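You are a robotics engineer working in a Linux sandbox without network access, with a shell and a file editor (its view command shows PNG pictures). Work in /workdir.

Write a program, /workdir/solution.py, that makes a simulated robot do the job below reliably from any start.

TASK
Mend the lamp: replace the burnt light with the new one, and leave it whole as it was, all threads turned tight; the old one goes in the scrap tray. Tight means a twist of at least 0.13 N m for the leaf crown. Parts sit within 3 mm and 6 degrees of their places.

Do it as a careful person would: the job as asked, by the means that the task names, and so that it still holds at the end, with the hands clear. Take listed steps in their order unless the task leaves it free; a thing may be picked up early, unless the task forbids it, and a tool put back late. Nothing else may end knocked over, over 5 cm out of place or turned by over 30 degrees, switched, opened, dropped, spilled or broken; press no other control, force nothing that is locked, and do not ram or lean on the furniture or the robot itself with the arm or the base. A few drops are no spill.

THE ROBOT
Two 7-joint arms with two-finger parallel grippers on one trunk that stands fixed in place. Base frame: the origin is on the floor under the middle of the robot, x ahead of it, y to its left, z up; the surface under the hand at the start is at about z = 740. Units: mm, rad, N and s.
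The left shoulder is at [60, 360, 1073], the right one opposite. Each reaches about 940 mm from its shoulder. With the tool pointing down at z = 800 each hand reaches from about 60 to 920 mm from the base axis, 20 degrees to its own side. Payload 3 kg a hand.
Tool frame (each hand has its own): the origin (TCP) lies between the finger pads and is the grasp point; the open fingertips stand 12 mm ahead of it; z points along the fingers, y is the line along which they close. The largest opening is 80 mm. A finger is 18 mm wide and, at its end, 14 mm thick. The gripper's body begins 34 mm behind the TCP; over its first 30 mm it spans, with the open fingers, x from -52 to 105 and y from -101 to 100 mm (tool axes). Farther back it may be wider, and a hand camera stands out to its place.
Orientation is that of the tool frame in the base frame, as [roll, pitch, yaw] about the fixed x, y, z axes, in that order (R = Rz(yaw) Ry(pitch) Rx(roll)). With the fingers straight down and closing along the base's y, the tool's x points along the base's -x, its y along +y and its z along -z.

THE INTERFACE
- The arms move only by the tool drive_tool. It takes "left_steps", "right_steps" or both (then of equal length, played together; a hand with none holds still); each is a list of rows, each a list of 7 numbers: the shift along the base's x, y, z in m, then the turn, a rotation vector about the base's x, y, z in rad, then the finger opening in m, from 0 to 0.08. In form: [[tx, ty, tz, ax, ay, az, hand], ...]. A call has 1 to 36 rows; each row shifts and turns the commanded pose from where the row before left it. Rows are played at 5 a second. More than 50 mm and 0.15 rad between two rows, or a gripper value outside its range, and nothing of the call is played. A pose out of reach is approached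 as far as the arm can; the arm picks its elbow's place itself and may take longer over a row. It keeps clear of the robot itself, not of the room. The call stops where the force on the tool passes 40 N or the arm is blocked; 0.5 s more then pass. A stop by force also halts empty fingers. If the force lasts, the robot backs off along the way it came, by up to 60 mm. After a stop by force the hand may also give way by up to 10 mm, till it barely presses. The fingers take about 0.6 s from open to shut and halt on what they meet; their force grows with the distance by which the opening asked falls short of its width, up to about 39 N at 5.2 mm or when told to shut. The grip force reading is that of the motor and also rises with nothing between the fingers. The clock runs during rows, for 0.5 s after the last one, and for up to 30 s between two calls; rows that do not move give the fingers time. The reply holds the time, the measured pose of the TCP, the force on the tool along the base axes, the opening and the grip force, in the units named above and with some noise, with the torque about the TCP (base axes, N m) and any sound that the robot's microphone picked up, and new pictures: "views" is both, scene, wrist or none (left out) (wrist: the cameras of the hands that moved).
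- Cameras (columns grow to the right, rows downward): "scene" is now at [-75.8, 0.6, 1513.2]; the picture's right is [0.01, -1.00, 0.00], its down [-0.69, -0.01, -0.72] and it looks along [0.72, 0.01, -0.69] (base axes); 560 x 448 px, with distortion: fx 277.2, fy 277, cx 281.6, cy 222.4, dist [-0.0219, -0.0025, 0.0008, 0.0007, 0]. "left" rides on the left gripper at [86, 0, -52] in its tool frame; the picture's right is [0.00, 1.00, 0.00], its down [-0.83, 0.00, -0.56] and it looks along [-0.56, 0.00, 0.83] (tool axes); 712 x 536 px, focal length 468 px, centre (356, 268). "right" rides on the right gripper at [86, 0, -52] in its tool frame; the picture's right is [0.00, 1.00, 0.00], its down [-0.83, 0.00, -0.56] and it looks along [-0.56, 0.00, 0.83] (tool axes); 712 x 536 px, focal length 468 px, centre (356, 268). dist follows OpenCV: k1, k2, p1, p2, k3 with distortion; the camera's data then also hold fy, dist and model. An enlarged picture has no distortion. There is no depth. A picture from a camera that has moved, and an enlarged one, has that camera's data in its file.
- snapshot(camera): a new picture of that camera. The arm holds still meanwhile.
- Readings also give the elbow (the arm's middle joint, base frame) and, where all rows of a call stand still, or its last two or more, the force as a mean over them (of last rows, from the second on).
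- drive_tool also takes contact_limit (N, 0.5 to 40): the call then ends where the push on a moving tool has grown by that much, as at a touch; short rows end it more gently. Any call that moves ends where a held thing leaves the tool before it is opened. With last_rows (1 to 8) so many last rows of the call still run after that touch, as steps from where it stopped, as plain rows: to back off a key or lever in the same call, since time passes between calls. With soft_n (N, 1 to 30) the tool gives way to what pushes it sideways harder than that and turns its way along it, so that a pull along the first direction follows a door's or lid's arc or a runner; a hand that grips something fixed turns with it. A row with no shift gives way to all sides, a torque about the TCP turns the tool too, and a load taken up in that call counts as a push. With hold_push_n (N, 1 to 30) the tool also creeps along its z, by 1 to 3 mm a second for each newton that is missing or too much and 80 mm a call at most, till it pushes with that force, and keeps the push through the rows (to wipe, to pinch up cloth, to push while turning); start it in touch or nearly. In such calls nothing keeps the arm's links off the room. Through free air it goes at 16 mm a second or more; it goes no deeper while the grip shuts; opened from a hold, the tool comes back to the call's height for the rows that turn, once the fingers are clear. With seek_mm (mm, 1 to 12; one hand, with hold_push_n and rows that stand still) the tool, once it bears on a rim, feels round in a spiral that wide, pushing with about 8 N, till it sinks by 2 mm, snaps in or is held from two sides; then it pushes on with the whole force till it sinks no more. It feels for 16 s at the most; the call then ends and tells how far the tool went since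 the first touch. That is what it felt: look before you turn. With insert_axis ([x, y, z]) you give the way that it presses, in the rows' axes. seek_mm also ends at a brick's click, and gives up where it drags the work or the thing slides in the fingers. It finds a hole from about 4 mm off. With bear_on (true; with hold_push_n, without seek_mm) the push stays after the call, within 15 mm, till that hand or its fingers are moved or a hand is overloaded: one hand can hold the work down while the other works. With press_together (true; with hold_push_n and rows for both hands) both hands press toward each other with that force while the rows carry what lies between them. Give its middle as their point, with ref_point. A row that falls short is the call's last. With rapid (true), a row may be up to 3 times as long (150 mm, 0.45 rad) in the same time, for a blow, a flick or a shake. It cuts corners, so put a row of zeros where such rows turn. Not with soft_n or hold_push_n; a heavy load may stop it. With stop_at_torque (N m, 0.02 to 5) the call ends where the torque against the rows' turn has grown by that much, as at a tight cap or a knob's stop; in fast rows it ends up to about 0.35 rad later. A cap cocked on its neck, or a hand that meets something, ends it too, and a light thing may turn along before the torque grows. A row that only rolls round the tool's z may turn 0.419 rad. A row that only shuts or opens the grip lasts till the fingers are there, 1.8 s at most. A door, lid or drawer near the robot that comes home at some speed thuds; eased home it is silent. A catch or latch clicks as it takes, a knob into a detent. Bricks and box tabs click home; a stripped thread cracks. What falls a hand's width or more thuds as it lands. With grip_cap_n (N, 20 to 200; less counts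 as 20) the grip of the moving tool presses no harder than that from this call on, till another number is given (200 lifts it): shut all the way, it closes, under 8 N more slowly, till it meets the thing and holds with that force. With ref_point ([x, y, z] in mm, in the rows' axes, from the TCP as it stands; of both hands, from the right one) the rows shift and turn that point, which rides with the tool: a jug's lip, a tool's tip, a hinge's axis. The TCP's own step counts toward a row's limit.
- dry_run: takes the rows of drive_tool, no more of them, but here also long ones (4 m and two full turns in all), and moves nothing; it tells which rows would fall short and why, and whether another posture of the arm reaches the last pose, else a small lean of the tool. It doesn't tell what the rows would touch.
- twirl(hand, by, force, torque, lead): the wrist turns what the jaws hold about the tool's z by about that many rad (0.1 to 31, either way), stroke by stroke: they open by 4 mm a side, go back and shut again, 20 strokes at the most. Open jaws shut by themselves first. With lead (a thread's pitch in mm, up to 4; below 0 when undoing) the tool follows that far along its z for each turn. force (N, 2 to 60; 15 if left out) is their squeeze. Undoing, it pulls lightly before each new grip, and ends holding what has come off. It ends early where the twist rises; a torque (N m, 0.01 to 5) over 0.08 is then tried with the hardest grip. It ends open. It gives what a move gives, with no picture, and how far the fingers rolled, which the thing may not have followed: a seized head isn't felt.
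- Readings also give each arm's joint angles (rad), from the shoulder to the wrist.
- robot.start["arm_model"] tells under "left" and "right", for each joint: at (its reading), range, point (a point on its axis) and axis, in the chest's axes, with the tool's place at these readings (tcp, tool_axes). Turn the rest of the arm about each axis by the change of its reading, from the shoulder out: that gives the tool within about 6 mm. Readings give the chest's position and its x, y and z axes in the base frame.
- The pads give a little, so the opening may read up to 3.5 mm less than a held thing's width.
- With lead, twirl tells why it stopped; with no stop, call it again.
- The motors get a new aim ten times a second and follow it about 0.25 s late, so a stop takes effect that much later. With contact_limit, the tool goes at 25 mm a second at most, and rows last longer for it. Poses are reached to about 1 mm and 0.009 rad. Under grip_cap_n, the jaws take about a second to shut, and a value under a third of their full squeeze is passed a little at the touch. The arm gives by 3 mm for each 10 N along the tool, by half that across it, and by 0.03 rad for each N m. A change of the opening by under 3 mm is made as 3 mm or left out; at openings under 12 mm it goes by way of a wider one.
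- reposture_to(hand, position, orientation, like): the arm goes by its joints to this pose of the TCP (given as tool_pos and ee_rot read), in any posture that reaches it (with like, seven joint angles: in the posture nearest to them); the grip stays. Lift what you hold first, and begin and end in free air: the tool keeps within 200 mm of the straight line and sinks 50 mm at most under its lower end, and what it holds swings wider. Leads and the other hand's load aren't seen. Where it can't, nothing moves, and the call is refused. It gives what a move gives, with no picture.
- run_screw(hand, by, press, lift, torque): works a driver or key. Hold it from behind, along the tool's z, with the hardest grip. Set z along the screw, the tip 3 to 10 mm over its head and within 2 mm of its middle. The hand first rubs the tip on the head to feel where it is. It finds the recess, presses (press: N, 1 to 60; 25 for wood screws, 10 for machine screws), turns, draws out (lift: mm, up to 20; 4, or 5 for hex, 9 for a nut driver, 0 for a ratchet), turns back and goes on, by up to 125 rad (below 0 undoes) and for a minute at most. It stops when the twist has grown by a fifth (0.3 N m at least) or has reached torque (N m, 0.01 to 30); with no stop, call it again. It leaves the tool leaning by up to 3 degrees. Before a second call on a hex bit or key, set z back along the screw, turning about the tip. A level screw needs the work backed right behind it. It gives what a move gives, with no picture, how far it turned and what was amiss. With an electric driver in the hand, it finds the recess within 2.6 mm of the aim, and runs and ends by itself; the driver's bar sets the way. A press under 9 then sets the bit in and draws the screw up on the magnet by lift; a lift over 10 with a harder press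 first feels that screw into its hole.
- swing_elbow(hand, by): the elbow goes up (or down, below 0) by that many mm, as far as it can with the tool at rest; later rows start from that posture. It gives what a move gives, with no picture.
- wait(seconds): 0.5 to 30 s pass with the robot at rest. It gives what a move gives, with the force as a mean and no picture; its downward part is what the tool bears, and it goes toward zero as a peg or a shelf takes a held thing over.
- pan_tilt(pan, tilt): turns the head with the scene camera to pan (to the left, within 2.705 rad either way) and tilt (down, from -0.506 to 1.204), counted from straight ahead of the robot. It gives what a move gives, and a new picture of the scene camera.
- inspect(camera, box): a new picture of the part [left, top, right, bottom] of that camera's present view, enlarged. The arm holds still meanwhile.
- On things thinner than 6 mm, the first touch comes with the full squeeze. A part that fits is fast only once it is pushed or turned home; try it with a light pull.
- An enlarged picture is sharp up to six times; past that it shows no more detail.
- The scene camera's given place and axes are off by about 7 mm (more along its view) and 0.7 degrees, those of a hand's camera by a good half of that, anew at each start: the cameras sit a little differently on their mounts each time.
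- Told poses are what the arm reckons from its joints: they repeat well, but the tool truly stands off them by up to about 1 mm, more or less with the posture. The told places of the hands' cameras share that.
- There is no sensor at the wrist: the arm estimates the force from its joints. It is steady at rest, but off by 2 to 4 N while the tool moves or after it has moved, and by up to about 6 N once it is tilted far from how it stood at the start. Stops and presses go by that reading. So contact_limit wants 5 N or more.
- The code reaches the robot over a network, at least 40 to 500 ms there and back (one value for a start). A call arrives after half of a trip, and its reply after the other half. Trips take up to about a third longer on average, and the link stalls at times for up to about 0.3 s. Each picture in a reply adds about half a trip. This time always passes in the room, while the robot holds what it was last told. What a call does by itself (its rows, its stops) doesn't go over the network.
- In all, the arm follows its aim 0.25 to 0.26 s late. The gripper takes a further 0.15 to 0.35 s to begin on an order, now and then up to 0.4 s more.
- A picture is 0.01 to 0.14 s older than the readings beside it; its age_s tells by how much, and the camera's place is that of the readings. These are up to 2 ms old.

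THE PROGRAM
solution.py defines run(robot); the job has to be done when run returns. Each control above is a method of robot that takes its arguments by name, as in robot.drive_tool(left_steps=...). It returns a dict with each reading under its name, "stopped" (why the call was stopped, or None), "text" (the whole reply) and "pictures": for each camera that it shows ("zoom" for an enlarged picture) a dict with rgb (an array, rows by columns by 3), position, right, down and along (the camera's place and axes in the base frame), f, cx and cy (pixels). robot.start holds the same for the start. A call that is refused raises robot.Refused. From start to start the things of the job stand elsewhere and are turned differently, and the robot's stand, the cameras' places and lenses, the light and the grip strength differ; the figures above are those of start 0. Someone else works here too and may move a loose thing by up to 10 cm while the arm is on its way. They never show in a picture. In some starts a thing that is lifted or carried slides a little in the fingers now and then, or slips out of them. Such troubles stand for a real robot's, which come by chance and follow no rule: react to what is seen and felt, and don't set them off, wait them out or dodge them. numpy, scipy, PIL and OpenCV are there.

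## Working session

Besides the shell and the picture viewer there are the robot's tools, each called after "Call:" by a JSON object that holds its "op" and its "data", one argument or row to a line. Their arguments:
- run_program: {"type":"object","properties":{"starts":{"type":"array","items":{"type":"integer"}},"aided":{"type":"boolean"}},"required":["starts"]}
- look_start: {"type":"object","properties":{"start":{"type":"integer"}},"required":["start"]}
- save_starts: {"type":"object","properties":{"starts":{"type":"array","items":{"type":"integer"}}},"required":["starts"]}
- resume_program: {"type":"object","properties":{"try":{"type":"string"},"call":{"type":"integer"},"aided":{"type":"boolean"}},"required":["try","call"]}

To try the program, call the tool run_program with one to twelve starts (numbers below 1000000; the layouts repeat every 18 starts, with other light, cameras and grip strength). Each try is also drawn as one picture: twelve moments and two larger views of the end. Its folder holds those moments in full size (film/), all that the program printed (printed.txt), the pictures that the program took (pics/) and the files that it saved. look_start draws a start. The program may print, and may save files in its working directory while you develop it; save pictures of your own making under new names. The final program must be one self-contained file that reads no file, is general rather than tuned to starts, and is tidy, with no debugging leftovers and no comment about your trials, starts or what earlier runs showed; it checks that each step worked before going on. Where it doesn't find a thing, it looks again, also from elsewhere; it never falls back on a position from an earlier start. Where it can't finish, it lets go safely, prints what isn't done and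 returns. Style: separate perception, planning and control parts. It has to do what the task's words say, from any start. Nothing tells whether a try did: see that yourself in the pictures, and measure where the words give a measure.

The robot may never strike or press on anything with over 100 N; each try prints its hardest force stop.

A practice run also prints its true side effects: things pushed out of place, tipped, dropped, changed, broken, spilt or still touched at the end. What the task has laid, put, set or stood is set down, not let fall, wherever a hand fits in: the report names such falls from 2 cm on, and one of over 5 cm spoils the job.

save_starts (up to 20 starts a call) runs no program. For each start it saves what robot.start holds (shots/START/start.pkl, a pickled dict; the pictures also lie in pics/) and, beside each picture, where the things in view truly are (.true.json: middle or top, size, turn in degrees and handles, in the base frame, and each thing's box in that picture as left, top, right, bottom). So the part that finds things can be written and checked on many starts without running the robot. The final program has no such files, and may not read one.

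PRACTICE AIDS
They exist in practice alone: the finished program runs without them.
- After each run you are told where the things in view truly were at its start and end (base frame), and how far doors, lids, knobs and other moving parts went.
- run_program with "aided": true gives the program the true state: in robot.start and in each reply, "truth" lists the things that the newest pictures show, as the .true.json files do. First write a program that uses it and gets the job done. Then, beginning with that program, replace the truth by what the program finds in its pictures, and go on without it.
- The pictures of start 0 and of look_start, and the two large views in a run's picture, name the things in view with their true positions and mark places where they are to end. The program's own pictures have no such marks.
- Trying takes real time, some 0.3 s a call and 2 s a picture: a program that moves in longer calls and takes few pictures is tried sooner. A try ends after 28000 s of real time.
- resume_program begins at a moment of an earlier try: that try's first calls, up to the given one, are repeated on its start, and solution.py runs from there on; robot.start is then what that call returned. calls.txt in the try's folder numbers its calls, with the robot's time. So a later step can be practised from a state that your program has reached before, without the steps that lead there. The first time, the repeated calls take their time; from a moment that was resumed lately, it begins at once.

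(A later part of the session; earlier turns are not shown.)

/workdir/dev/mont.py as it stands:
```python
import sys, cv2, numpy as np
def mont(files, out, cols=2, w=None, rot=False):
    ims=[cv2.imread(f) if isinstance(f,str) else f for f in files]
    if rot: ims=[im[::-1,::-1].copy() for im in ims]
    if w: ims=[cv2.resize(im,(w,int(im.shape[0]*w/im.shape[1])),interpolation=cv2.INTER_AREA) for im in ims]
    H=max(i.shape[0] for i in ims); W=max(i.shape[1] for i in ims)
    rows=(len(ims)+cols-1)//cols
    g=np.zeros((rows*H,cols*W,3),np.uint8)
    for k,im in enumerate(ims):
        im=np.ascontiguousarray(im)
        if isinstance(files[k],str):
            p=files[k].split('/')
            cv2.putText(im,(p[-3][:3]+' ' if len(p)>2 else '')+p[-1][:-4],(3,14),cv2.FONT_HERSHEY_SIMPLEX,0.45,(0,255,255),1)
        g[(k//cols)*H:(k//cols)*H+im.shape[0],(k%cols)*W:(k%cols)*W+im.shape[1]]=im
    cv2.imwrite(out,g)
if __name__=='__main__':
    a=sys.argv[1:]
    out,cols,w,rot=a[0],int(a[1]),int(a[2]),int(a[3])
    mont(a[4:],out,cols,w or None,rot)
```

```bash
cd /workdir && cat src/p5*.py
```

```text
# ======================================================================================
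# Planning
#
# A posture is (x, y, z, azimuth, lean). The fingers close along a level line and point down, leaning
# toward the azimuth; the hand's camera is on that side too.
# ======================================================================================

@dataclass(frozen=True)
class Hold:
    """How a part is best held, and what of it has to be centred on its way down the rod."""
    tips: float         # height of the fingertips over its underside
    lean: float
    hole: float = 0.0   # height of its closest fit over its underside


HOLDS = {CROWN: Hold(5.0, 0.0), COLLAR: Hold(5.8, 0.2, 7.0), SHADE: Hold(46.0, 0.3, 30.0), DIFFUSER: Hold(44.5, 0.6, 58.0),
         BURNT_LIGHT: Hold(2.2, 0.7, 7.0), NEW_LIGHT: Hold(2.8, 0.7, 7.0)}
NUDGES = [radius * heading(way) for radius, ways in ((0, 2), (1.3, 6), (2.6, 9))
          for way in np.linspace(0, 2 * np.pi, ways, endpoint=False)]        # where to feel for the rod's tip
CLEAR_Z = 915.0         # with the TCP this high, the fingers are above the whole lamp
LOOKING_DOWN = 0.62     # the lean at which the camera looks straight down
CAMERA_PLACE = np.array([86.0, 0.0, -52.0])


def resting_height(part):
    return part.seat + THREAD_LENGTH * (part is CROWN)


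def posture_at(place, azimuth, lean):
    return np.array([*place, azimuth, lean], float)


def moved(posture, shift):
    return posture + [*shift, 0, 0]


def at_height(posture, z):
    return moved(posture, (z - posture[2]) * UP)


def tool_pose(posture):
    return Pose(posture[:3], turn_by(posture[3] * UP) @ turn_by([0, -posture[4], 0]) * [1, -1, -1])


def tip_depth(lean):
    """How far the fingertips reach under the TCP."""
    return 12 * np.cos(lean) + 9 * abs(np.sin(lean))


@lru_cache
def hand_boxes(gap):
    """The hand, with a little to spare around its body, as rounded boxes: middles, half sizes, roundings."""
    boxes = [(0, 0, -67, 22, 103, 35, 8), (-41, 0, -63, 13, 18, 20, 3), (93, 0, -64, 20, 18, 19, 12),
             (52, 0, -84, 30, 10, 14, 8), (0, 0, -180, 50, 50, 80, 30)]
    for side in (-1, 1):
        boxes += [(0, side * (gap / 2 + 7), 3, 9, 7, 9, 1), (0, side * (gap / 2 + 17), -20, 10, 9, 14, 6)]
    boxes = np.array(boxes, float)
    return boxes[:, :3], boxes[:, 3:6] - boxes[:, 6:], boxes[:, 6]


def hand_depth(lean):
    """How far the whole hand reaches under the TCP."""
    middles, halves, roundings = hand_boxes(0)
    down = np.array([-np.sin(lean), 0, np.cos(lean)])
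    return (middles @ down + halves @ abs(down) + roundings).max()


def hand_distance(points, gap):
    """How far points (in the tool's frame) are from the hand."""
    middles, halves, roundings = hand_boxes(gap)
    beyond = abs(points[:, None] - middles) - halves
    return (np.linalg.norm(np.maximum(beyond, 0), axis=2) + np.minimum(beyond.max(2), 0) - roundings).min(1)


@lru_cache
def hand_skin(gap):
    """Points all over the hand, in the tool's frame."""
    points = np.mgrid[-60:121:12, -108:109:12, -264:13:12].reshape(3, -1).T
    return points[abs(hand_distance(points, gap) + 3) < 6]


class Reach:
    """What postures an arm can take."""

    def __init__(self, side):
        self.sign = 1 if side == "left" else -1
        self.shoulder = np.array([60.0, 360.0 * self.sign, 1073.0])
        self.home = posture_at((400, 500 * self.sign, 1090), 1.2 * self.sign, 0)

    def radial(self, place):
        return np.arctan2(*(place[:2] - self.shoulder[:2])[::-1])

    def distance(self, places):
        return np.linalg.norm(places[..., :2] - self.shoulder[:2], axis=-1)

    def wrist(self, tool):
        """Where the forearm ends, and how far the hand is rolled against it."""
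        arm = (tool.at(-207) - self.shoulder) @ tool.turn
        return tool.outward(-88 * unit(arm * [1, 1, 0]) - 207 * UP), self.sign * np.arctan2(arm[1], arm[0])

    def unwound(self, posture):
        """The same pose, with the azimuth that lies within the wrist's range."""
        middle = self.radial(posture) + 2.35 * self.sign
        return posture_at(posture[:3], middle + wrapped(posture[3] - middle), posture[4])

    def allows(self, posture, spare=0.0):
        wrist, roll = self.wrist(tool_pose(posture))
        turned = self.sign * (posture[3] - self.radial(posture))
        return (300 < np.linalg.norm(wrist - self.shoulder) < 719.4 - spare
                and abs(turned + wrapped(roll - turned) - 2.35) < 2.78 - spare / 60)

    def clearance(self, posture, gap, cloud):
        """The room that the hand and the wrist leave to the table and to a cloud of points."""
        tool = tool_pose(posture)
        wrist, near = self.wrist(tool)[0], tool.inward(cloud)
        near = near[((near - [30, 0, -110]) ** 2).sum(1) < 210 ** 2]
        return min(hand_distance(near, gap).min(initial=50), tool.place[2] - hand_depth(posture[4]) - TABLE_Z,
                   np.linalg.norm(cloud - wrist, axis=1).min() - 68, wrist[2] - 68 - TABLE_Z)


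class World:
    """Where everything was last seen."""

    def __init__(self):
        self.foot = self.tray = None
        self.parts = {}         # the poses of the parts that are at rest
        self.missing = {}       # about where those are that have to be looked for
        self.grid = level_grid((250, -700), (1200, 900), 8, TABLE_Z)
        self.room = np.zeros(self.grid.shape[:2])       # distance to the mat's edge or to a strange thing
        self.strangers = np.array([[2000.0, 0, TABLE_Z]])

    @property
    def rod(self):
        return standing(self.foot.place, FOOT_TOP)

    def on_rod(self, pose):
        return np.hypot(*(pose.place - self.foot.place)[:2]) < 13 and pose.tilt < 0.5

    def seated(self, part):
        """Whether a part is as far down the rod as it goes without being turned."""
        pose = self.parts.get(part)
        return pose is not None and self.on_rod(pose) and pose.place[2] < resting_height(part) + 2.5

    def in_tray(self, part):
        if part not in self.parts:
            return False
        middle = self.tray.inward(self.parts[part].at(part.height / 2))
        return TRAY.covers(middle, -8) and middle[2] < TRAY.height

    def put(self, part, pose):
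        self.parts[part] = pose
        self.missing.pop(part, None)

    def lose(self, part, near=None):
        self.missing[part] = self.parts.pop(part).at(part.height / 2) if near is None else near

    def move_tray(self, tray):
        """Note where the tray is now; what lies in it has gone along."""
        for part in filter(self.in_tray, list(self.parts)):
            self.parts[part] = self.parts[part].shifted(tray.place - self.tray.place)
        self.tray = tray

    def cleats(self):
        return [(CLEAT, self.foot @ place) for place in CLEAT_PLACES]

    def map_table(self, bare):
        """Take all that is neither bare mat nor a known thing for something tall."""
        for block, pose, margin in ((FOOT, self.foot, 45), (TRAY, self.tray, 30)):
            bare = bare | block.covers(pose.inward(self.grid), margin)
        bare = cv2.morphologyEx(bare.astype(np.uint8), cv2.MORPH_OPEN, np.ones((3, 3)))
        regions = cv2.connectedComponents(bare, connectivity=4)[1]
        mat = (regions == regions[FOOT.covers(self.foot.inward(self.grid))][0]).astype(np.uint8)
        mat = cv2.morphologyEx(mat, cv2.MORPH_CLOSE, np.ones((7, 7)))
        table = cv2.erode(cv2.fillConvexPoly(np.zeros_like(mat), cv2.convexHull(cv2.findNonZero(mat)), 1), np.ones((3, 3)))
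        behind = self.grid[..., 0] > self.foot.place[0]
        border = (cv2.dilate(mat, np.ones((3, 3))) > mat) & ((table > 0) | behind & (abs(self.grid[..., 1] - self.foot.place[1]) < 250))
        self.room = 8 * cv2.distanceTransform(mat, cv2.DIST_L2, 5)
        self.strangers = (self.grid[border][::2] + np.arange(0, 280, 25)[:, None, None] * UP).reshape(-1, 3)

    def cloud(self):
        """Points on everything that a hand has to keep clear of."""
        points = [self.strangers] + [pose.outward(part.skin * [scale, scale, 1])
                                     for part, pose in self.parts.items() for scale in (0.5, 1)]
        if self.foot is not None:
            top = level_grid((-50, -50), (51, 51), 10, FOOT_TOP - TABLE_Z).reshape(-1, 3)
            points += [self.foot.outward(top), self.rod.outward(ROD.skin)]
            points += [pose.outward(cleat.edges()[0][::2]) for cleat, pose in self.cleats()]
        if self.tray is not None:
            points += [self.tray.outward(TRAY.edges()[0] * scale) for scale in ([1, 1, 1], [0.9, 0.88, 1], [0.88, 0.86, 0.5])]
        return np.concatenate(points)

    def floor(self, middle, reach):
        """A 4 mm grid of the places around a point where a part could rest; the others have no height."""
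        floor = level_grid(middle[:2] - reach, middle[:2] + reach, 4, TABLE_Z)
        cells = np.clip(np.round((floor - self.grid[0, 0])[..., :2] / 8), 0, np.array(self.room.shape) - 1).astype(int)
        on_mat = cv2.dilate(self.room, np.ones((3, 3)))[cells[..., 0], cells[..., 1]] > 0
        grounds = [FOOT.covers(self.foot.inward(floor)), TRAY.covers(self.tray.inward(floor)), on_mat]
        floor[..., 2] = np.select(grounds, [FOOT_TOP, TRAY_FLOOR, TABLE_Z], np.nan)
        return floor


def path_through(postures, step=35.0):
    """Postures along straight stretches, no farther apart than a row may go."""
    path = []
    for start, end in itertools.pairwise(postures):
        rows = int(np.ceil(max(np.linalg.norm((end - start)[:3]) / step, np.hypot(*(end - start)[3:]) / 0.13) - 0.02))
        path += list(np.linspace(start, end, rows + 1)[1:])
    return path or [postures[-1]]


def nearest_on_path(poses, place):
    """The pose on a straight path that is nearest to a place."""
    start, stretch = poses[0].place, poses[-1].place - poses[0].place
    share = np.clip((place - start) @ stretch / max(stretch @ stretch, 1e-9), 0, 1)
    return Pose(start + share * stretch, poses[round(share * (len(poses) - 1))].turn)


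def routes(reach, start, goal, gap, cloud, load):
    """Free paths between two postures, the lowest and most direct first. Load is (part, pose in hand) or None."""
    def room(posture):
        free = reach.clearance(posture, gap, cloud)
        if load is not None:
            part, pose = load[0], tool_pose(posture) @ load[1]
            points = pose.inward(cloud)
            beside, beyond = np.hypot(*points.T[:2]) - part.radius, abs(points[:, 2] - part.height / 2) - part.height / 2
            free = min(free, np.maximum(beside, beyond).min(), pose.outward(part.skin)[:, 2].min() - TABLE_Z)
        return free

    def roomy(posture):
        """The path may be as narrow as its ends only near them."""
        return room(posture) > min(20, *(free - 2 + 0.15 * np.linalg.norm((posture - end)[:3]) for end, free in ends))

    def drawn_in(posture):
        """The hand upright, and near enough to the shoulder to spin freely."""
        place = tool_pose(posture).at(-100) * [1, 1, 0] + posture[2] * UP
        spare = np.clip(reach.distance(place), 460, 660) - reach.distance(place)
        return posture_at(place + spare * heading(reach.radial(place)), posture[3], 0)

    ends = [(start, room(start)), (goal, max(room(goal), 2))]
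    highs = [[at_height(start, z), at_height(goal, z)] for z in sorted({max(start[2], goal[2], z) for z in (0, 850, 900, 950, 1010)})]
    ways = [[]] + [way for up, down in highs for way in ([up, down], [up, drawn_in(up), drawn_in(down), down])]
    for way in ways:
        path = path_through([start, *way, goal])
        if all(reach.allows(posture, -4) for posture in path[2:]) and all(map(roomy, path_through([start, *way, goal], 15))):
            yield path


def opening_for(part):
    return min(80, round(2 * part.radius) + 18)


def between_pads(in_hand):
    """A part's pose in the tool's frame, once the pads have centred and squared it."""
    return Pose(in_hand.place * [1, 0, 1], turn_by(swing(in_hand.axis, unit(in_hand.axis * [1, 0, 1]))) @ in_hand.turn)


def at_rest(part, pose):
    """The pose that a part rocks into when it is let go, bearing on its lowest point."""
    skin = pose.outward(part.skin)
    axis = np.sign(pose.axis[2]) * UP if np.sin(pose.tilt) < 0.5 else unit(pose.axis * [1, 1, 0])
    return pose.turned(swing(pose.axis, axis), skin[skin[:, 2].argmin()])


def upright_lean(in_hand):
    """The lean at which a held part is upright."""
    return np.arctan2(in_hand.axis[0], -in_hand.axis[2])


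def rests(part, in_hand):
    """The ways to set a held part on the table, the most upright first: (penalty, lean)."""
    for quarters, short in itertools.product((0, 1, -1, 2), (0, 0.1, 0.2, 0.3)):
        lean = wrapped(upright_lean(in_hand) + quarters * np.pi / 2)
        lean -= short * np.sign(lean)
        if -0.85 < lean < 1.05 and short < (0.25 if quarters else 0.35):
            pose = tool_pose(posture_at((0, 0, 0), 0, lean)) @ in_hand
            if -pose.outward(part.skin)[:, 2].min() > hand_depth(lean) + 1:
                yield 6 * abs(quarters) + 8 * short, lean


def grips(reach, part, pose, cloud):
    """Free postures to take a part by, with their costs, the best first. A fallen part is taken so as to right it."""
    hold, radial, options = HOLDS[part], reach.radial(pose.place), []
    level = np.sin(pose.tilt) < 0.15
    lying_way = np.arctan2(pose.axis[1], pose.axis[0])
    leans = np.arange(0, 0.9, 0.1) if pose.tilt < 0.15 else np.arange(-0.8, 1.05, 0.1)
    for way, lean, higher, aside in itertools.product([radial] if level else [lying_way, lying_way + np.pi],
                                                      leans, (0, 2, 4), (0, 3, -3, 6)):
        turn = tool_pose(posture_at((0, 0, 0), way, lean)).turn
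        end = pose if pose.axis @ turn[:, 2] < 0 else upside_down(part, pose)
        slant = np.arctan2(end.axis @ turn[:, 0], -end.axis @ turn[:, 2])
        tips = hold.tips if end is pose else {COLLAR: 2.2, CROWN: 30}.get(part, hold.tips)
        back = np.copysign(aside + 4.5 * abs(np.sin(slant)), slant) * unit(np.cross(turn[:, 1], end.axis))
        place = end.at(tips + higher + tip_depth(slant)) + back
        penalty, _ = next(rests(part, Pose(place, turn).inverse() @ pose), (30, 0))
        cost = penalty + 0.4 * higher + 0.3 * abs(aside) + 2 * abs(slant - hold.lean) / (1 + 3 * (pose.tilt > 0.15))
        for spin in np.arange(-12, 12) * np.pi / 12 if level else [0]:
            posture = reach.unwound(posture_at(Pose(place).turned(spin * UP, pose.place).place, way + spin, lean))
            if abs(slant) < 1.2:
                options.append((cost + 0.3 * abs(posture[3] - radial), posture))
    for cost, posture in sorted(options, key=lambda option: option[0]):
        if reach.allows(posture) and all(reach.clearance(moved(posture, rise * UP), opening_for(part), cloud) > 1
                                         for rise in (0, 15, 35)):
            yield cost, posture


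def hovering(grip, world):
    """The posture over a grip from which the hand comes down on it."""
    return at_height(grip, max(grip[2] + 50, (ROD_TOP + 25) * FOOT.covers(world.foot.inward(grip[:3]))))


def twirling(reach, rod, crown):
    """The posture that holds the crown with the tool's axis on the rod's."""
    place = standing(rod.place, crown.place[2] + HOLDS[CROWN].tips + tip_depth(0)).place
    return posture_at(place, reach.radial(place), 0)


def carrying(in_hand, azimuth, lean, point, place):
    """The posture that brings a point of a held part (in its own frame) to a place."""
    return posture_at(place - (tool_pose(posture_at((0, 0, 0), azimuth, lean)) @ in_hand).outward(point), azimuth, lean)


def threading(part, in_hand, azimuth, rod, z):
    """The posture that holds a part upright on the rod's axis, with its underside at that height."""
    hole = HOLDS[part].hole
    return carrying(in_hand, azimuth, upright_lean(in_hand), hole * UP, standing(rod.place, z + hole).place)


def threading_azimuths(reach, part, in_hand, world):
    """The azimuths at which a part, held as it is, can be brought all the way down the rod."""
    cloud = world.cloud()
    for turn in (0, 0.3, 0.6, 1.0, 1.5):
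        azimuth = reach.radial(world.rod.place) + reach.sign * turn
        low, high = (threading(part, in_hand, azimuth, world.rod, z) for z in (resting_height(part), ROD_TOP + 12))
        if (-0.3 < low[4] < 1 and reach.allows(high, -4) and reach.allows(low, -4) and low[2] - tip_depth(low[4]) > FOOT_TOP + 1
                and reach.clearance(low, opening_for(part), cloud) > 0):
            yield azimuth


def placements(reach, part, in_hand, spots, azimuth, cloud):
    """Free postures that set a held part down on one of the spots, as upright as can be and near that azimuth."""
    for (_, lean), spin, spot in itertools.product(rests(part, in_hand), (0, 0.3, -0.3, 0.7, 1.4, -1.4, np.pi), spots):
        posture = carrying(in_hand, azimuth + spin + np.pi * (lean < -0.2), lean, part.height / 2 * UP, spot)
        sunk = spot[2] - (tool_pose(posture) @ in_hand).outward(part.skin)[:, 2].min()
        posture = reach.unwound(moved(posture, sunk * UP))
        if reach.allows(posture, 8) and reach.clearance(posture, opening_for(part), cloud) > 1:
            yield posture


def parking_spots(world, part, reaches, near, reserved):
    """Roomy spots on the bare mat, in easy reach of those arms and out of the way of the reserved postures."""
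    spots = world.grid[::3, ::3][world.room[::3, ::3] > 60]
    rooms = [world.room[::3, ::3][world.room[::3, ::3] > 60] - 50, np.linalg.norm(spots - world.foot.place, axis=1) - 100,
             np.linalg.norm(spots - world.tray.place, axis=1) - 70]
    rooms += [np.linalg.norm((spots - pose.at(other.height / 2))[:, :2], axis=1) - 45 for other, pose in world.parts.items()]
    rooms += [205 - abs(reach.distance(spots) - 560) for reach in reaches]
    costs = np.linalg.norm((spots - near)[:, :2], axis=1) - 12 * np.minimum(np.min(rooms, 0), 65)
    free = (spot for spot in spots[costs.argsort()]
            if all(reach.clearance(posture, 80, spot + part.skin) > 20 for reach, posture in reserved))
    return list(itertools.islice(free, 12))


def tray_spots(tray):
    shifts = disc(20, 10)
    return [tray.outward(shift) + (TRAY_FLOOR - TABLE_Z) * UP for shift in sorted(shifts, key=np.linalg.norm) if abs(shift[1]) < 15]


def backed_off(posture):
    return moved(posture, 60 * UP - 70 * heading(posture[3]))


def pull_postures(puller, holder, world):
    """Pairs of postures: one hand around the burnt light, one fingertip of the other on the foot beside it."""
    rod, cloud, options = world.rod, world.cloud(), []
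    for turn, lean, apart, side in itertools.product(np.arange(-2.2, 0.1, 0.1), (0.72, 0.8), np.arange(2.3, 3.5, 0.15), (-1, 1)):
        way = puller.radial(rod.place) + turn * puller.sign
        pull = puller.unwound(posture_at(rod.at(HOLDS[BURNT_LIGHT].tips + tip_depth(lean)) - 3 * heading(way), way, lean))
        way += apart * puller.sign
        press = rod.at(tip_depth(0.8)) - 33 * heading(way) + side * 47 * heading(way + np.pi / 2)
        press = holder.unwound(posture_at(press, way, 0.8))
        strain = turn ** 2 + wrapped(way - holder.radial(press)) ** 2
        options.append((strain + 3 * abs(heading(way) @ world.foot.turn).max() + 3 * lean, pull, press))
    for _, pull, press in sorted(options, key=lambda option: option[0]):
        if (puller.allows(pull, 12) and puller.allows(hovering(pull, world), 12)
                and holder.allows(press, 12) and holder.allows(backed_off(press), 6)
                and puller.clearance(pull, opening_for(BURNT_LIGHT), cloud) > 1
                and holder.clearance(moved(press, 5 * UP), 80, cloud) > 3
                and hand_distance(tool_pose(pull).inward(tool_pose(press).outward(hand_skin(80))), 28).min() > 10):
            yield pull, press


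def lookouts(reach, place, height, aside, cloud):
    """Free postures from which the camera, at that height over a place or higher, has it well in view."""
    azimuth = reach.radial(place)
    for higher, back in itertools.product((0, 40, 80), (0.2, 0.35, 0.5)):
        camera = place + (height + higher) * (UP - back * heading(azimuth) + aside * heading(azimuth + np.pi / 2))
        posture = carrying(Pose(np.zeros(3)), reach.radial(camera), LOOKING_DOWN + back - 0.2, CAMERA_PLACE, camera)
        if reach.allows(posture, 4) and reach.clearance(posture, 80, cloud) > 18:
            yield posture


def search_places(world, near):
    """Places to look at in turn: the likeliest one, then the whole mat from there outward."""
    places = world.grid[::20, ::30][world.room[::20, ::30] > 0]
    return [standing(near, TABLE_Z).place, *places[np.linalg.norm((places - near)[:, :2], axis=1).argsort()]]


def calibration_postures(reach, place):
    """Postures, well above everything, that show the mat around a place from many sides."""
    azimuth = reach.radial(place)
    middle = standing(place - 110 * heading(azimuth), 1000).place
    return ([posture_at(middle, azimuth + reach.sign * turn, 0) for turn in (np.pi, np.pi / 2, 0)]
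            + [posture_at(middle + aside * heading(azimuth + reach.sign * np.pi / 2) - 20 * UP, azimuth + 0.1 * reach.sign, LOOKING_DOWN)
               for aside in (110, -110)])
```

```bash
cd /workdir && cat src/p6*.py; cat dev/wrap.py dev/build.sh dev/ed.py dev/lib.py
```

```text
# ======================================================================================
# Control
# ======================================================================================

TOUCH = 6.0             # the growth in force that counts as a touch
HOLD_DOWN = 22.0        # how hard the foot is held down against the pull on the light
HARDEST_PUSH = 29.0     # the most that a push fit is pushed or pulled
TIGHT_TORQUE = 0.2      # N m


class Setback(Exception):
    """A step didn't work out, but may if it is tried again."""


def first(options, complaint):
    for option in options:
        if option is not None:
            return option
    raise Setback(complaint)


class Link:
    """The robot's calls, with the newest readings and all that was heard."""

    def __init__(self, robot):
        self.robot, self.readings, self.heard = robot, dict(robot.start), ""

    def call(self, control, **arguments):
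        try:
            reply = getattr(self.robot, control)(**arguments)
        except self.robot.Refused as refusal:
            raise Setback(f"{control} was refused: {refusal}") from refusal
        self.readings.update(reply)
        self.heard += "".join(line for line in reply["text"].splitlines() if line.startswith("heard"))
        return reply


class Arm:
    """One arm with its hand and camera: what it was last told, and what it holds."""

    def __init__(self, link, side):
        self.link, self.side, self.reach = link, side, Reach(side)
        self.aim, self.opening = self.tool, 80.0
        self.load = None            # the part that it holds, with its pose in the tool's frame
        self.lost = None            # the part that has slipped out of it, and where
        self.first_picture = link.readings["pictures"][side]
        self.tool_from_camera = View(self.first_picture).told.inverse() @ self.tool
        self.mount = self.balance = None

    def reading(self, name):
        return np.array(self.link.readings[f"{self.side}_{name}"], float)

    @property
    def tool(self):
        return Pose(self.reading("tool_pos"), Rotation.from_euler("xyz", self.reading("ee_rot")).as_matrix())

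    @property
    def gap(self):
        return round(float(self.reading("finger_gap")))

    @property
    def lift_force(self):
        return self.reading("wrist_force")[2]

    @property
    def posture(self):
        turn = self.aim.turn
        about = self.reach.radial(self.aim.place) + self.reach.sign * (np.pi + self.reading("joint angles")[6])
        return posture_at(self.aim.place, about + wrapped(np.arctan2(turn[0, 1], -turn[1, 1]) - about),
                          np.arctan2(turn[2, 0], -turn[2, 2]))

    @property
    def held_pose(self):
        return self.tool @ self.load[1]

    def holds(self, part):
        return self.load is not None and self.load[0] is part

    def rows(self, poses):
        return {f"{self.side}_steps": [
            [*((end.place - start.place) / 1000).tolist(), *Rotation.from_matrix(end.turn @ start.turn.T).as_rotvec().tolist(),
             float(self.opening) / 1000] for start, end in itertools.pairwise([self.aim, *poses])]}

    def can_follow(self, path):
        poses = [tool_pose(posture) for posture in path[::-(len(path) // 36 + 1)][::-1]]
        return "fall short" not in self.link.call("dry_run", **self.rows(poses))["text"]

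    def drive(self, poses, **limits):
        """Play one row for each pose; whether it got through without a touch."""
        for start in range(0, len(poses), 36):
            batch = poses[start:start + 36]
            reply = self.link.call("drive_tool", **self.rows(batch), **limits)
            touched = "as much as was asked" in (reply["stopped"] or "")
            halted = not touched and (reply["stopped"] or "out of reach" in reply["text"])
            self.aim = self.tool if halted else nearest_on_path([self.aim, *batch], self.tool.place) if touched else batch[-1]
            if self.load is not None and (self.gap < 8 or "left the tool" in reply["text"]):
                self.lost, self.load = (self.load[0], self.tool.place), None
                raise Setback(f"the {self.lost[0].name} slipped out of the hand")
            if halted:
                raise Setback(reply["stopped"] or f"the {self.side} arm fell short")
            if touched:
                return False
        return True

    def follow(self, path):
        """Go along a path through free air, and make sure to have arrived."""
        poses = [tool_pose(posture) for posture in path]
        self.drive(poses + poses[-1:])
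        if np.linalg.norm(self.tool.place - self.aim.place) > 3:
            self.aim = self.tool
            self.move(path[-1])
        if np.linalg.norm(self.tool.place - self.aim.place) > 5:
            self.aim = self.tool
            raise Setback(f"the {self.side} hand didn't get where it was sent")

    def move(self, posture, step=15.0, **limits):
        return self.drive([tool_pose(on_way) for on_way in path_through([self.posture, posture], step)], **limits)

    def feel(self, z, step=2.0, limit=TOUCH):
        """Go straight up or down to a height; whether something stopped the hand on the way."""
        while True:
            before = self.tool.place[2]
            if self.move(at_height(self.posture, z), step, contact_limit=limit):
                return abs(self.tool.place[2] - z) > 2.5
            if abs(self.tool.place[2] - before) < 1:
                return True

    def ease(self):
        """Stop pushing up or down."""
        self.move(at_height(self.posture, self.tool.place[2]), 3)

    def strain(self, step, force, until=None):
        """Push up or down by steps, till the force has grown by that much or the sound is heard; whether it was."""
        start, height, heard = self.lift_force, self.tool.place[2], len(self.link.heard)
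        for _ in range(25):
            self.drive([self.aim.shifted(step * UP)] * 3)
            if until and until in self.link.heard[heard:]:
                return True
            if abs(self.lift_force - start) > force or abs(self.tool.place[2] - height) > 4:
                break
        return False

    def centre(self, posture):
        """Bring the hand over a place more closely than one move does."""
        for _ in range(3):
            miss = (posture[:3] - self.tool.place) * [1, 1, 0]
            if np.linalg.norm(miss) > 0.6:
                self.drive([self.aim.shifted(0.6 * miss)] * 2)

    def set_opening(self, opening):
        if opening != self.opening:
            self.opening = opening
            self.drive([self.aim])

    def twirl(self, by, **limits):
        """Turn the crown along its thread; what the robot tells of it."""
        reply = self.link.call("twirl", hand=self.side, by=by, force=30, lead=float(np.copysign(THREAD_PITCH, by)), **limits)
        self.aim, self.opening = self.tool, min(self.gap, 80)
        return reply["text"]

    def picture(self):
        return self.link.call("snapshot", camera=self.side)["pictures"][self.side]


# ---- development logging (not part of the final file) ----
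import pickle as _pickle, time as _time, inspect as _inspect, traceback as _tb, builtins as _bi
_LOG=[]; _F=open('log.txt','w'); _TR={}; _JOB=[]
def _w(*a): _bi.print(*a,file=_F,flush=True)
def print(*a): _bi.print(f"{_JOB[0].link.readings['clock']:.0f}",*[str(x)[:110] for x in a]); _w('PRINT',*a)
_SKIP=('tool_pos','ee_rot','wrist_force','moment','finger_gap','grip_force','joint angles','elbow','chest','head pan','clock','joints allow','mean force')
def _stack():
    out=[]; f=_inspect.currentframe()
    while f:
        n=f.f_code.co_name
        if n[0] not in '_<' and n not in('run','insist','drive','first','call','inner','picture') and f.f_globals is globals(): out.append(n)
        f=f.f_back
    return out[::-1]
_N=[0]; _call=Link.call
def _logged(self,control,**kw):
    r=_call(self,control,**kw); _N[0]+=1; st=_stack()
    for t in r.get('truth') or []:
        if 'centre' in t: _TR[t['name']]=t
    side=kw.get('hand') or kw.get('camera') or ('left' if 'left_steps' in kw else 'right' if 'right_steps' in kw else 'scene')
    if control=='dry_run':
        if 'fall short' in r['text']: _w('   DRY',side,r['text'][:260].replace('\n',' '))
    elif control in('snapshot','pan_tilt'):
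        pic=dict(r['pictures'][side]); pic['rgb']=cv2.imencode('.png',pic['rgb'])[1]
        a=[a for a in (_JOB[0].worker,_JOB[0].helper) if a.side==side or side=='scene'][0]; P=lambda p:None if p is None else (p.place,p.turn); W=_JOB[0].world
        _LOG.append(dict(tag=' '.join(st),side=side,pic=pic,p=a.tool.place,R=a.tool.turn,gap=a.gap,truth=r.get('truth'),mount=a.mount,balance=a.balance,
            load=a.load and (a.load[0].name,P(a.load[1])),parts={k.name:P(v) for k,v in W.parts.items()},foot=P(W.foot),tray=P(W.tray),call=_N[0]))
        _w(f'#{_N[0]} PIC {len(_LOG)-1}','>'.join(st))
    else:
        a=[a for a in (_JOB[0].worker,_JOB[0].helper) if a.side==side][0]; S=side; R=a.tool.turn
        extra=[l[:100] for l in r['text'].split('\n') if not any(k in l.split(':')[0] for k in _SKIP)]
        rows=np.array(kw.get(S+'_steps',[[0]*7])); miss=a.tool.place-a.aim.place-rows[:,:3].sum(0)*1000
        _w(f"#{_N[0]} {r['clock']:.0f} {S[0]} {'>'.join([s for s in st if s not in('move','follow')][-2:])}",np.round(a.tool.place,1).tolist(),round(np.arctan2(R[0,1],-R[1,1]),2),round(np.arctan2(R[2,0],-R[2,2]),3),
           'e',np.round(miss,1).tolist(),'F',r[S+'_wrist_force'],'Mz',r[S+'_moment'][2],'g',r[S+'_finger_gap'],' | '.join(extra).replace('the force on the tool changed by as much as was asked','TOUCH')[:220])
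    return r
Link.call=_logged
def _fmt(shape,p):
    if not p: return 'None'
    s=f"{np.round(p.place,1).tolist()} tilt {np.degrees(p.tilt):.1f}"; t=_TR.get({'lamp foot':'marble lamp foot'}.get(shape.name,shape.name))
    if t: s+=f"  ERR {np.round(p.at(shape.height/2)-t['centre'],1).tolist()[:2]} z {t['foot_top_z'][0]} tilt {t['tilt']}"
    return s
def _spy(name,shape=None):
    f=globals()[name]
    def inner(*a,**k):
        t0=_time.process_time(); _AG.clear(); r=f(*a,**k); s=shape or a[0]
        _w('     SEE',name,s.name,_fmt(s,r),'ag',_AG[-1:],f'{_time.process_time()-t0:.1f}s'); return r
    globals()[name]=inner
_AG=[]; _lr=looks_right
def looks_right(part,fit,views): _AG.append(round(float(fit.agreement),2)); return _lr(part,fit,views)
for _n in('confirm','find_on_rod','pose_in_hand','find_part'): _spy(_n)
_spy('sight_foot',FOOT); _spy('find_foot',FOOT); _spy('find_tray',TRAY)
_init=Job.__init__
def _i(self,robot): _JOB[:]=[self]; _init(self,robot)
Job.__init__=_i
_run=run
def run(robot):
    try: _run(robot)
    except Exception: _w(_tb.format_exc()); _bi.print(_tb.format_exc()[-700:])
    finally: _pickle.dump(_LOG,open('log.pkl','wb'))
#!/bin/bash
# build.sh [extra files...]: no args = clean final file; "dev" adds the logging wrapper
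cd /workdir; cat src/p*.py > solution.py
if [ "$1" = dev ]; then shift; cat dev/wrap.py "$@" >> solution.py; fi
python -m py_compile solution.py && wc -l solution.py; python -m pyflakes solution.py 2>/dev/null
def sub(f,a,b):
    f='/workdir/src/'+[x for x in __import__('os').listdir('/workdir/src') if x.startswith(f)][0] if not f.startswith('/') else f
    s=open(f).read(); assert s.count(a)==1,(f,a,s.count(a)); open(f,'w').write(s.replace(a,b))
def between(f,a,b,new):
    f='/workdir/src/'+[x for x in __import__('os').listdir('/workdir/src') if x.startswith(f)][0]
    s=open(f).read(); assert s.count(a)==1,(a,s.count(a)); i=s.index(a); j=s.index(b,i+1) if b else len(s); open(f,'w').write(s[:i]+new+s[j:])
import sys,glob,time,pickle,os
os.environ['OMP_NUM_THREADS']=os.environ['OPENBLAS_NUM_THREADS']='1'
sys.path.insert(0,'/workdir/dev'); os.chdir('/workdir')
from show import load
from mont import mont
for _f in sorted(glob.glob('src/p*.py')): exec(compile(open(_f).read(),_f,'exec'))
np.set_printoptions(suppress=True,precision=2,linewidth=200)
MOUNTS=pickle.load(open('dev/mounts.pkl','rb'))
BY={s.name:s for s in (NEW_LIGHT,BURNT_LIGHT,DIFFUSER,SHADE,COLLAR,CROWN,FOOT,TRAY)}
def truth(e,name):
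    for t in e['truth'] or []:
        if t['name']==name and 'centre' in t: return t
def frames(pat):
    for f in sorted(glob.glob(f'runs/{pat}/log.pkl')):
        run=f.split('/')[1]; L=load(run)
        if run not in MOUNTS:
            MOUNTS[run]=calibrate_mount([e['pic'] for e in L if e['side']=='left' and e['tag'] in('start','cal')],np.ones(3)); pickle.dump(MOUNTS,open('dev/mounts.pkl','wb'))
        bal=white_balance([e['pic'] for e in L if e['side']=='left' and e['tag'] in('start','cal')])
        for i,e in enumerate(L):
            if e['side']=='left':
                e['run'],e['i']=run,i; e['view']=View(e['pic'],MOUNTS[run] if MOUNTS[run] is not None else np.zeros(6),bal); yield e
def crop(view,items,text='',size=320,half=None):
    pts=[edges_in(view,s,p)[1] for s,p in items]; a=np.concatenate(pts); c=(a.min(0)+a.max(0))/2; h=half or max(40,np.ptp(a,axis=0).max()*0.6)
    k=size/2/h; im=cv2.warpAffine(np.ascontiguousarray(view.rgb[...,::-1]),np.array([[k,0,size/2-k*c[0]],[0,k,size/2-k*c[1]]]),(size,size),flags=cv2.INTER_CUBIC)
    for q in (a-c)*k+size/2: cv2.circle(im,tuple(int(v) for v in np.round(q*16)),14,(255,0,255),-1,cv2.LINE_AA,4)
    cv2.putText(im,text,(3,13),0,0.42,(0,255,255),1,cv2.LINE_AA); return im
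```

```bash
cd /workdir && cat src/p7*.py
```

```text
class Job:
    """The job, in steps that can each be tried again from wherever a setback left off."""

    def __init__(self, robot):
        self.link, self.world = Link(robot), World()
        self.worker, self.helper = (Arm(self.link, side) for side in ("left", "right"))
        self.fast = {BURNT_LIGHT, CROWN}        # the parts that can't just be lifted off
        self.reserved = []                      # postures that no part may be parked in the way of

    def steps(self):
        return [("look the table over", self.survey),
                *((f"take off the {part.name}", partial(self.take_off, part)) for part in STACK[::-1]),
                ("put the burnt light in the scrap tray", self.scrap),
                ("fit the new light", self.fit_light),
                *((f"put on the {part.name}", partial(self.put_on, part)) for part in STACK[:-1]),
                ("screw the leaf crown tight", self.screw_on),
                ("see that the burnt light is still in the tray", self.check_tray)]

    def insist(self, step, tries=10):
        """Try a step till it works."""
        for tried in range(1, tries + 1):
            try:
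                if tried > 1:
                    self.recover()
                for part in list(self.world.missing):
                    self.locate(part)
                return step()
            except Setback as setback:
                print(f"setback: {setback}")
                if tried == tries:
                    raise

    def recover(self):
        """Note what was lost, and take the empty hands up out of harm's way."""
        for arm in (self.helper, self.worker):
            if arm.lost is not None:
                self.world.lose(*arm.lost)
                arm.lost = None
            if arm.load is None and arm.tool.place[2] < CLEAR_Z - 5:
                arm.set_opening(max(arm.opening, min(arm.gap + 30, 80)))
                arm.feel(CLEAR_Z, 5, 2 * TOUCH)

    def withdraw(self):
        """Set down what is still held, and take both hands away."""
        for arm in sorted((self.worker, self.helper), key=lambda arm: arm.tool.place[2]):
            for action in (self.recover, partial(self.park, arm), self.recover, partial(self.go_home, arm)):
                with suppress(Setback):
                    action()

    # ---------------------------------------------------------------- getting about and looking

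    def other(self, arm):
        return self.helper if arm is self.worker else self.worker

    def travel(self, arm, goal):
        other = self.other(arm)
        cloud = np.concatenate([self.world.cloud(), other.tool.outward(hand_skin(other.gap))])
        paths = routes(arm.reach, arm.posture, goal, arm.gap, cloud, arm.load)
        arm.follow(first(filter(arm.can_follow, paths), f"the {arm.side} hand finds no free way"))

    def go_home(self, arm):
        if np.linalg.norm(arm.posture - arm.reach.home) > 10:
            self.travel(arm, arm.reach.home)

    def engage(self, arm):
        """Give an arm the table to itself, and have its camera calibrated."""
        self.go_home(self.other(arm))
        if arm.mount is None:
            self.calibrate(arm, arm.reach.shoulder + 680 * heading(arm.reach.radial(self.world.foot.place)))

    def calibrate(self, arm, place):
        """Calibrate a hand's camera over the mat around a place; the views that this took."""
        pictures = [arm.first_picture]
        for posture in calibration_postures(arm.reach, place):
            self.travel(arm, posture)
            pictures.append(arm.picture())
        arm.balance = white_balance(pictures)
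        arm.mount = first([calibrate_mount(pictures, arm.balance)], f"the {arm.side} camera couldn't be calibrated")
        return [View(picture, arm.mount, arm.balance) for picture in pictures]

    def look(self, arm):
        view = View(arm.picture(), arm.mount, arm.balance)
        view.known = self.world.parts | ({} if arm.load is None else {arm.load[0]: arm.held_pose})
        return view

    def look_in_hand(self, arm):
        """See how the held part sits in the fingers now; the view that showed it."""
        (part, in_hand), view = arm.load, self.look(arm)
        tool = view.told @ arm.tool_from_camera
        pose = pose_in_hand(part, tool @ in_hand, tool, view)
        if pose is not None:
            arm.load, view.known[part] = (part, tool.inverse() @ pose), pose
        return view

    def views_of(self, place, height, asides=(0.0,)):
        """Views of a place from above, by the first arm that gets there; none if neither does."""
        busy = [arm for arm in (self.worker, self.helper) if arm.load is not None]
        for arm in busy or (self.worker, self.helper):
            views = []
            for aside in asides:
                for posture in itertools.islice(lookouts(arm.reach, place, height, aside, self.world.cloud()), 1):
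                    self.engage(arm)
                    self.travel(arm, posture)
                    views.append(self.look(arm))
            if views:
                return views
        return []

    def look_at_lamp(self, part):
        """Note just where the rod stands; the pose of the part if it sits on it, else None."""
        views = self.views_of(self.world.rod.at(50), 180, [0.3 * self.worker.reach.sign])
        self.world.foot = first((sight_foot(self.world.foot, view) for view in views), "the lamp's foot isn't in its place")
        return find_on_rod(part, self.world.rod, views)

    def seek(self, part, place):
        """The pose of a part if a wide look around a place shows it and two close ones bear that out, else None."""
        world, pose = self.world, None
        others = [*world.parts.items(), *world.cleats(), (ROD, world.rod)]
        for height, asides, reach in ((320, [0.0], 260), (190, [-0.45, 0.45], 45)):
            views = self.views_of(place, height, asides)
            pose = views and find_part(part, views, world.floor(place, reach), others, [(FOOT, world.foot), (TRAY, world.tray)])
            if not pose:
                return None
            place = standing(pose.at(part.height / 2), TABLE_Z).place
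        return pose

    def locate(self, part):
        """Find a missing part: on the rod, around where it was lost, or anywhere on the mat."""
        near, pose = self.world.missing[part], None
        if near[2] > FOOT_TOP and FOOT.covers(self.world.foot.inward(near), 20):
            pose = self.look_at_lamp(part)
        if pose is None:
            pose = first((self.seek(part, place) for place in search_places(self.world, near)), f"the {part.name} isn't to be seen")
        self.world.put(part, pose)

    def locate_tray(self):
        places = search_places(self.world, self.world.tray.place)
        trays = (find_tray(view) for place in places for view in self.views_of(place, 280))
        self.world.move_tray(first(trays, "the scrap tray isn't to be seen"))

    def scene_views(self):
        """Views from the head: ahead, and then to the sides and farther off."""
        for pan, tilt in ((0.0, 0.8), (0.5, 0.8), (-0.5, 0.8), (0.0, 0.5)):
            picture = self.link.call("pan_tilt", pan=pan, tilt=tilt)["pictures"]["scene"]
            yield View(picture, balance=white_balance([picture]))

    # ---------------------------------------------------------------- taking and leaving parts

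    def close_in(self, arm, part, grip):
        """Bring the open hand around a part, seeing on the way that it is still there."""
        self.engage(arm)
        arm.set_opening(opening_for(part))
        self.travel(arm, hovering(grip, self.world))
        before = self.world.parts[part]
        shift = (self.confirm(arm, part).place - before.place) * [1, 1, 0] * (not self.world.seated(part))
        if np.linalg.norm(shift) > 4:
            raise Setback(f"the {part.name} has moved")
        grip = moved(grip, shift)
        arm.move(hovering(grip, self.world))
        if arm.feel(grip[2], 5):
            self.world.lose(part)
            raise Setback(f"the hand met something on its way to the {part.name}")
        arm.centre(grip)

    def confirm(self, arm, part):
        """See from where the hand is that a part is about where it was thought to be; its pose."""
        pose = confirm(part, self.world.parts[part], [self.look(arm)])
        if pose is None:
            self.world.lose(part)
            raise Setback(f"the {part.name} isn't where it was")
        self.world.put(part, pose)
        return pose

    def grasp(self, arm, part):
        in_hand = arm.tool.inverse() @ self.world.parts[part]
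        arm.set_opening(0)
        if not 0.7 < arm.gap / (2 * part.radius) < 1.1:
            self.world.lose(part)
            raise Setback(f"the fingers didn't shut on the {part.name}")
        del self.world.parts[part]
        arm.load = part, between_pads(in_hand)
        self.look_in_hand(arm)

    def pick(self, part, arms):
        """Have the part in the hand of the first of these arms that can take it, not yet lifted; that arm."""
        for arm in (self.worker, self.helper):
            if arm.holds(part):
                return arm
        if part in self.fast:
            self.unscrew() if part is CROWN else self.pull_light()
            return self.worker
        cloud, pose = self.world.cloud(), self.world.parts[part]
        options = [(cost + 8 * rank, rank, grip) for rank, arm in enumerate(arms)
                   for cost, grip in itertools.islice(grips(arm.reach, part, pose, cloud), 1)]
        _, rank, grip = first(sorted(options), f"no hand gets at the {part.name}")
        self.close_in(arms[rank], part, grip)
        self.grasp(arms[rank], part)
        return arms[rank]

    def unscrew(self):
        arm, crown = self.worker, self.world.parts[CROWN]
        self.close_in(arm, CROWN, twirling(arm.reach, self.world.rod, crown))
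        start = arm.tool.place[2]
        if not any("come off" in arm.twirl(-31) for _ in range(4)):
            raise Setback("the leaf crown doesn't come off")
        self.fast.remove(CROWN)
        self.world.put(CROWN, standing(arm.tool.place, crown.place[2] + arm.tool.place[2] - start))
        self.grasp(arm, CROWN)

    def pull_light(self):
        """Pull the burnt light out of its seat while the other hand holds the foot down."""
        worker, helper = self.worker, self.helper
        pull, press = first(pull_postures(worker.reach, helper.reach, self.world), "the hands don't both get at the lamp")
        self.close_in(worker, BURNT_LIGHT, pull)
        self.grasp(worker, BURNT_LIGHT)
        try:
            self.travel(helper, backed_off(press))
            self.travel(helper, moved(press, 8 * UP))
            if not helper.feel(press[2] - 8):
                raise Setback("the helping hand didn't meet the foot")
            helper.strain(-1.5, HOLD_DOWN)
            if not worker.strain(1.5, HARDEST_PUSH, until="pop"):
                raise Setback("the burnt light didn't come out")
            self.fast.remove(BURNT_LIGHT)
        finally:
            if BURNT_LIGHT in self.fast and worker.load is not None:
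                worker.move(pull, 3)
                self.release(worker)
            if helper.tool.place[2] < press[2] + 20:
                helper.move(moved(press, 10 * UP), 4)
                helper.move(backed_off(press))
            self.go_home(helper)

    def lift(self, arm):
        """Raise the held part clear of what it stands on or in."""
        part, world, pose = arm.load[0], self.world, arm.held_pose
        if not world.on_rod(pose):
            lowest = pose.outward(part.skin)[:, 2].min()
            arm.move(moved(arm.posture, max(TABLE_Z + 45 - lowest, 0) * UP), 8)
        elif pose.place[2] < ROD_TOP + 8:
            low = threading(*arm.load, arm.posture[3], world.rod, pose.place[2] + 1)
            arm.move(low, 3)
            stuck = arm.feel(low[2] + ROD_TOP + 12 - pose.place[2], 5, 1.5 * TOUCH)
            view = self.look_in_hand(arm)
            if stuck or sight_foot(world.foot, view) is None or not self.left_behind(part, view):
                arm.feel(low[2] - 1, 4)
                self.release(arm)
                raise Setback(f"the {part.name} took something along")

    def left_behind(self, part, view):
        """Whether what a lifted part had inside it has stayed on the rod."""
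        if part is not SHADE:
            return True
        diffuser = find_on_rod(DIFFUSER, self.world.rod, [view])
        return diffuser is not None and diffuser.at(DIFFUSER.height)[2] < ROD_TOP + 6

    def carry(self, arm, spots):
        """Bring the held part over one of the spots; the view from there."""
        self.lift(arm)
        self.travel(arm, moved(self.placement(arm, spots), 40 * UP))
        return self.look_in_hand(arm)

    def placement(self, arm, spots):
        return first(placements(arm.reach, *arm.load, spots, arm.posture[3], self.world.cloud()),
                     f"there is no room to set the {arm.load[0].name} down")

    def set_down(self, arm, spots):
        """Lower the held part till it bears on a spot, let go and see that it stays."""
        part, posture = arm.load[0], self.placement(arm, spots)
        self.travel(arm, moved(posture, 14 * UP))
        if not arm.feel(posture[2] - 8) or arm.tool.place[2] > posture[2] + 10:
            raise Setback(f"the {part.name} didn't come to rest where it should")
        self.release(arm)
        arm.move(hovering(arm.posture, self.world), 8)
        self.confirm(arm, part)

    def release(self, arm):
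        part = arm.load[0]
        arm.ease()
        self.world.put(part, at_rest(part, arm.held_pose))
        arm.load = None
        arm.set_opening(opening_for(part))

    def park(self, arm, *takers):
        """Set what an arm holds on the mat, in reach of the arms that are to take it."""
        if arm.load is not None:
            reaches = [taker.reach for taker in (arm, *takers)]
            spots = parking_spots(self.world, arm.load[0], reaches, arm.tool.place, self.reserved)
            self.carry(arm, spots)
            self.set_down(arm, spots)

    def fetch(self, part):
        """Have the worker hold a part so that it can go down the rod, gripping anew as needed; the azimuth for that."""
        for _ in range(4):
            arm = self.pick(part, (self.worker, self.helper))
            if arm is self.worker:
                for azimuth in threading_azimuths(arm.reach, *arm.load, self.world):
                    return azimuth
            self.park(arm, self.worker)
        raise Setback(f"the {part.name} can't be held the right way up")

    def thread(self, part):
        """Bring a part down the rod till it rests on what is under it, and keep hold of it."""
        arm, world, azimuth = self.worker, self.world, self.fetch(part)
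        if world.on_rod(arm.held_pose):
            azimuth = arm.posture[3]
        else:
            self.lift(arm)
            self.travel(arm, threading(*arm.load, azimuth, world.rod, ROD_TOP + 14))
            if sight_foot(world.foot, self.look_in_hand(arm)) is None:
                self.look_at_lamp(part)
                raise Setback("the lamp's foot has moved")
        height = min(arm.held_pose.place[2] + 3, ROD_TOP + 6)
        for nudge in NUDGES:
            first(threading_azimuths(arm.reach, *arm.load, world), f"the {part.name} has slid too far in the fingers")
            posture = moved(threading(*arm.load, azimuth, world.rod, height), nudge)
            arm.move(posture, 3)
            arm.feel(posture[2] - height + resting_height(part) - 6, 3)
            if arm.held_pose.place[2] > resting_height(part) + 2.5:
                self.look_in_hand(arm)
            if arm.held_pose.place[2] <= resting_height(part) + 2.5:
                return
            height = arm.held_pose.place[2] + 3
            arm.move(at_height(arm.posture, arm.tool.place[2] + 3), 3)
        self.park(arm)
        self.look_at_lamp(part)
        raise Setback(f"the {part.name} doesn't go down the rod")

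    def leave_on_rod(self, part):
        self.release(self.worker)
        self.worker.feel(CLEAR_Z + 5, 5, 2 * TOUCH)
        self.check_seat(part)

    def check_seat(self, part):
        self.world.lose(part)
        self.world.put(part, first([self.look_at_lamp(part)], f"the {part.name} isn't on the rod"))
        if not self.world.seated(part):
            raise Setback(f"the {part.name} sits too high")

    # ---------------------------------------------------------------- the steps

    def survey(self):
        world = self.world
        for arm in (self.helper, self.worker):
            self.go_home(arm)
        scenes, views = itertools.tee(self.scene_views())
        spot = first(map(spot_lamp, views), "the lamp isn't to be seen")
        self.worker, self.helper = sorted((self.worker, self.helper), key=lambda arm: arm.reach.distance(spot))
        views = self.calibrate(self.worker, spot)
        foot = first([find_foot(spot, views[-2:])], "the lamp's foot isn't to be seen")
        views.insert(0, next(scenes))
        world.tray = first(map(find_tray, itertools.chain(views[::-1], scenes)), "the scrap tray isn't to be seen")
        world.foot = foot
        world.map_table(bare_mat(views, world.grid))
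        world.parts = {BURNT_LIGHT: world.rod}
        pair = first(pull_postures(self.worker.reach, self.helper.reach, world), "the hands don't both get at the lamp")
        self.reserved = list(zip((self.worker.reach, self.helper.reach), pair))
        world.parts |= {part: standing(foot.place, part.seat) for part in STACK}
        world.missing[NEW_LIGHT] = foot.place + 60 * unit(world.tray.place - foot.place)

    def take_off(self, part):
        self.park(self.pick(part, (self.worker, self.helper)), self.worker)

    def scrap(self):
        world, arms = self.world, (self.worker, self.helper)
        if world.in_tray(BURNT_LIGHT):
            return
        arm = self.pick(BURNT_LIGHT, arms)
        self.lift(arm)
        if next(placements(arm.reach, *arm.load, tray_spots(world.tray), arm.reach.radial(world.tray.place), world.cloud()), None) is None:
            self.park(arm, *arms)
            arm = self.pick(BURNT_LIGHT, sorted(arms, key=lambda arm: arm.reach.distance(world.tray.place)))
        tray = fit_block(TRAY, [world.tray], 8, [self.carry(arm, tray_spots(world.tray))])
        if tray is None:
            self.locate_tray()
            self.carry(arm, tray_spots(world.tray))
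        self.set_down(arm, tray_spots(world.tray))
        self.check_tray()

    def check_tray(self):
        self.locate_tray()
        if not self.world.in_tray(BURNT_LIGHT):
            self.scrap()

    def fit_light(self):
        if NEW_LIGHT not in self.fast:
            heard = len(self.link.heard)
            self.thread(NEW_LIGHT)
            if "snap" not in self.link.heard[heard:] and not self.worker.strain(-1.5, HARDEST_PUSH, until="snap"):
                self.release(self.worker)
                raise Setback("the new light didn't snap in")
            self.fast.add(NEW_LIGHT)
        self.put_on(NEW_LIGHT)

    def put_on(self, part):
        if not self.world.seated(part):
            if part not in self.fast:
                self.thread(part)
            self.leave_on_rod(part)

    def screw_on(self):
        arm, world = self.worker, self.world
        self.put_on(CROWN)
        self.close_in(arm, CROWN, twirling(arm.reach, world.rod, world.parts[CROWN]))
        self.fast.add(CROWN)
        tight = any("rose to the torque" in arm.twirl(31, torque=TIGHT_TORQUE) for _ in range(3))
        arm.feel(CLEAR_Z + 5, 5, 2 * TOUCH)
        self.check_seat(CROWN)
        if not tight or world.parts[CROWN].place[2] > CROWN.seat + 2:
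            self.unscrew()
            raise Setback("the leaf crown didn't run down its thread")


def run(robot):
    job = Job(robot)
    steps = job.steps()
    try:
        while steps:
            job.insist(steps[0][1])
            steps.pop(0)
    except Setback:
        print("not done:", "; ".join(name for name, _ in steps))
    else:
        print("done: the lamp is mended")
    finally:
        job.withdraw()
```

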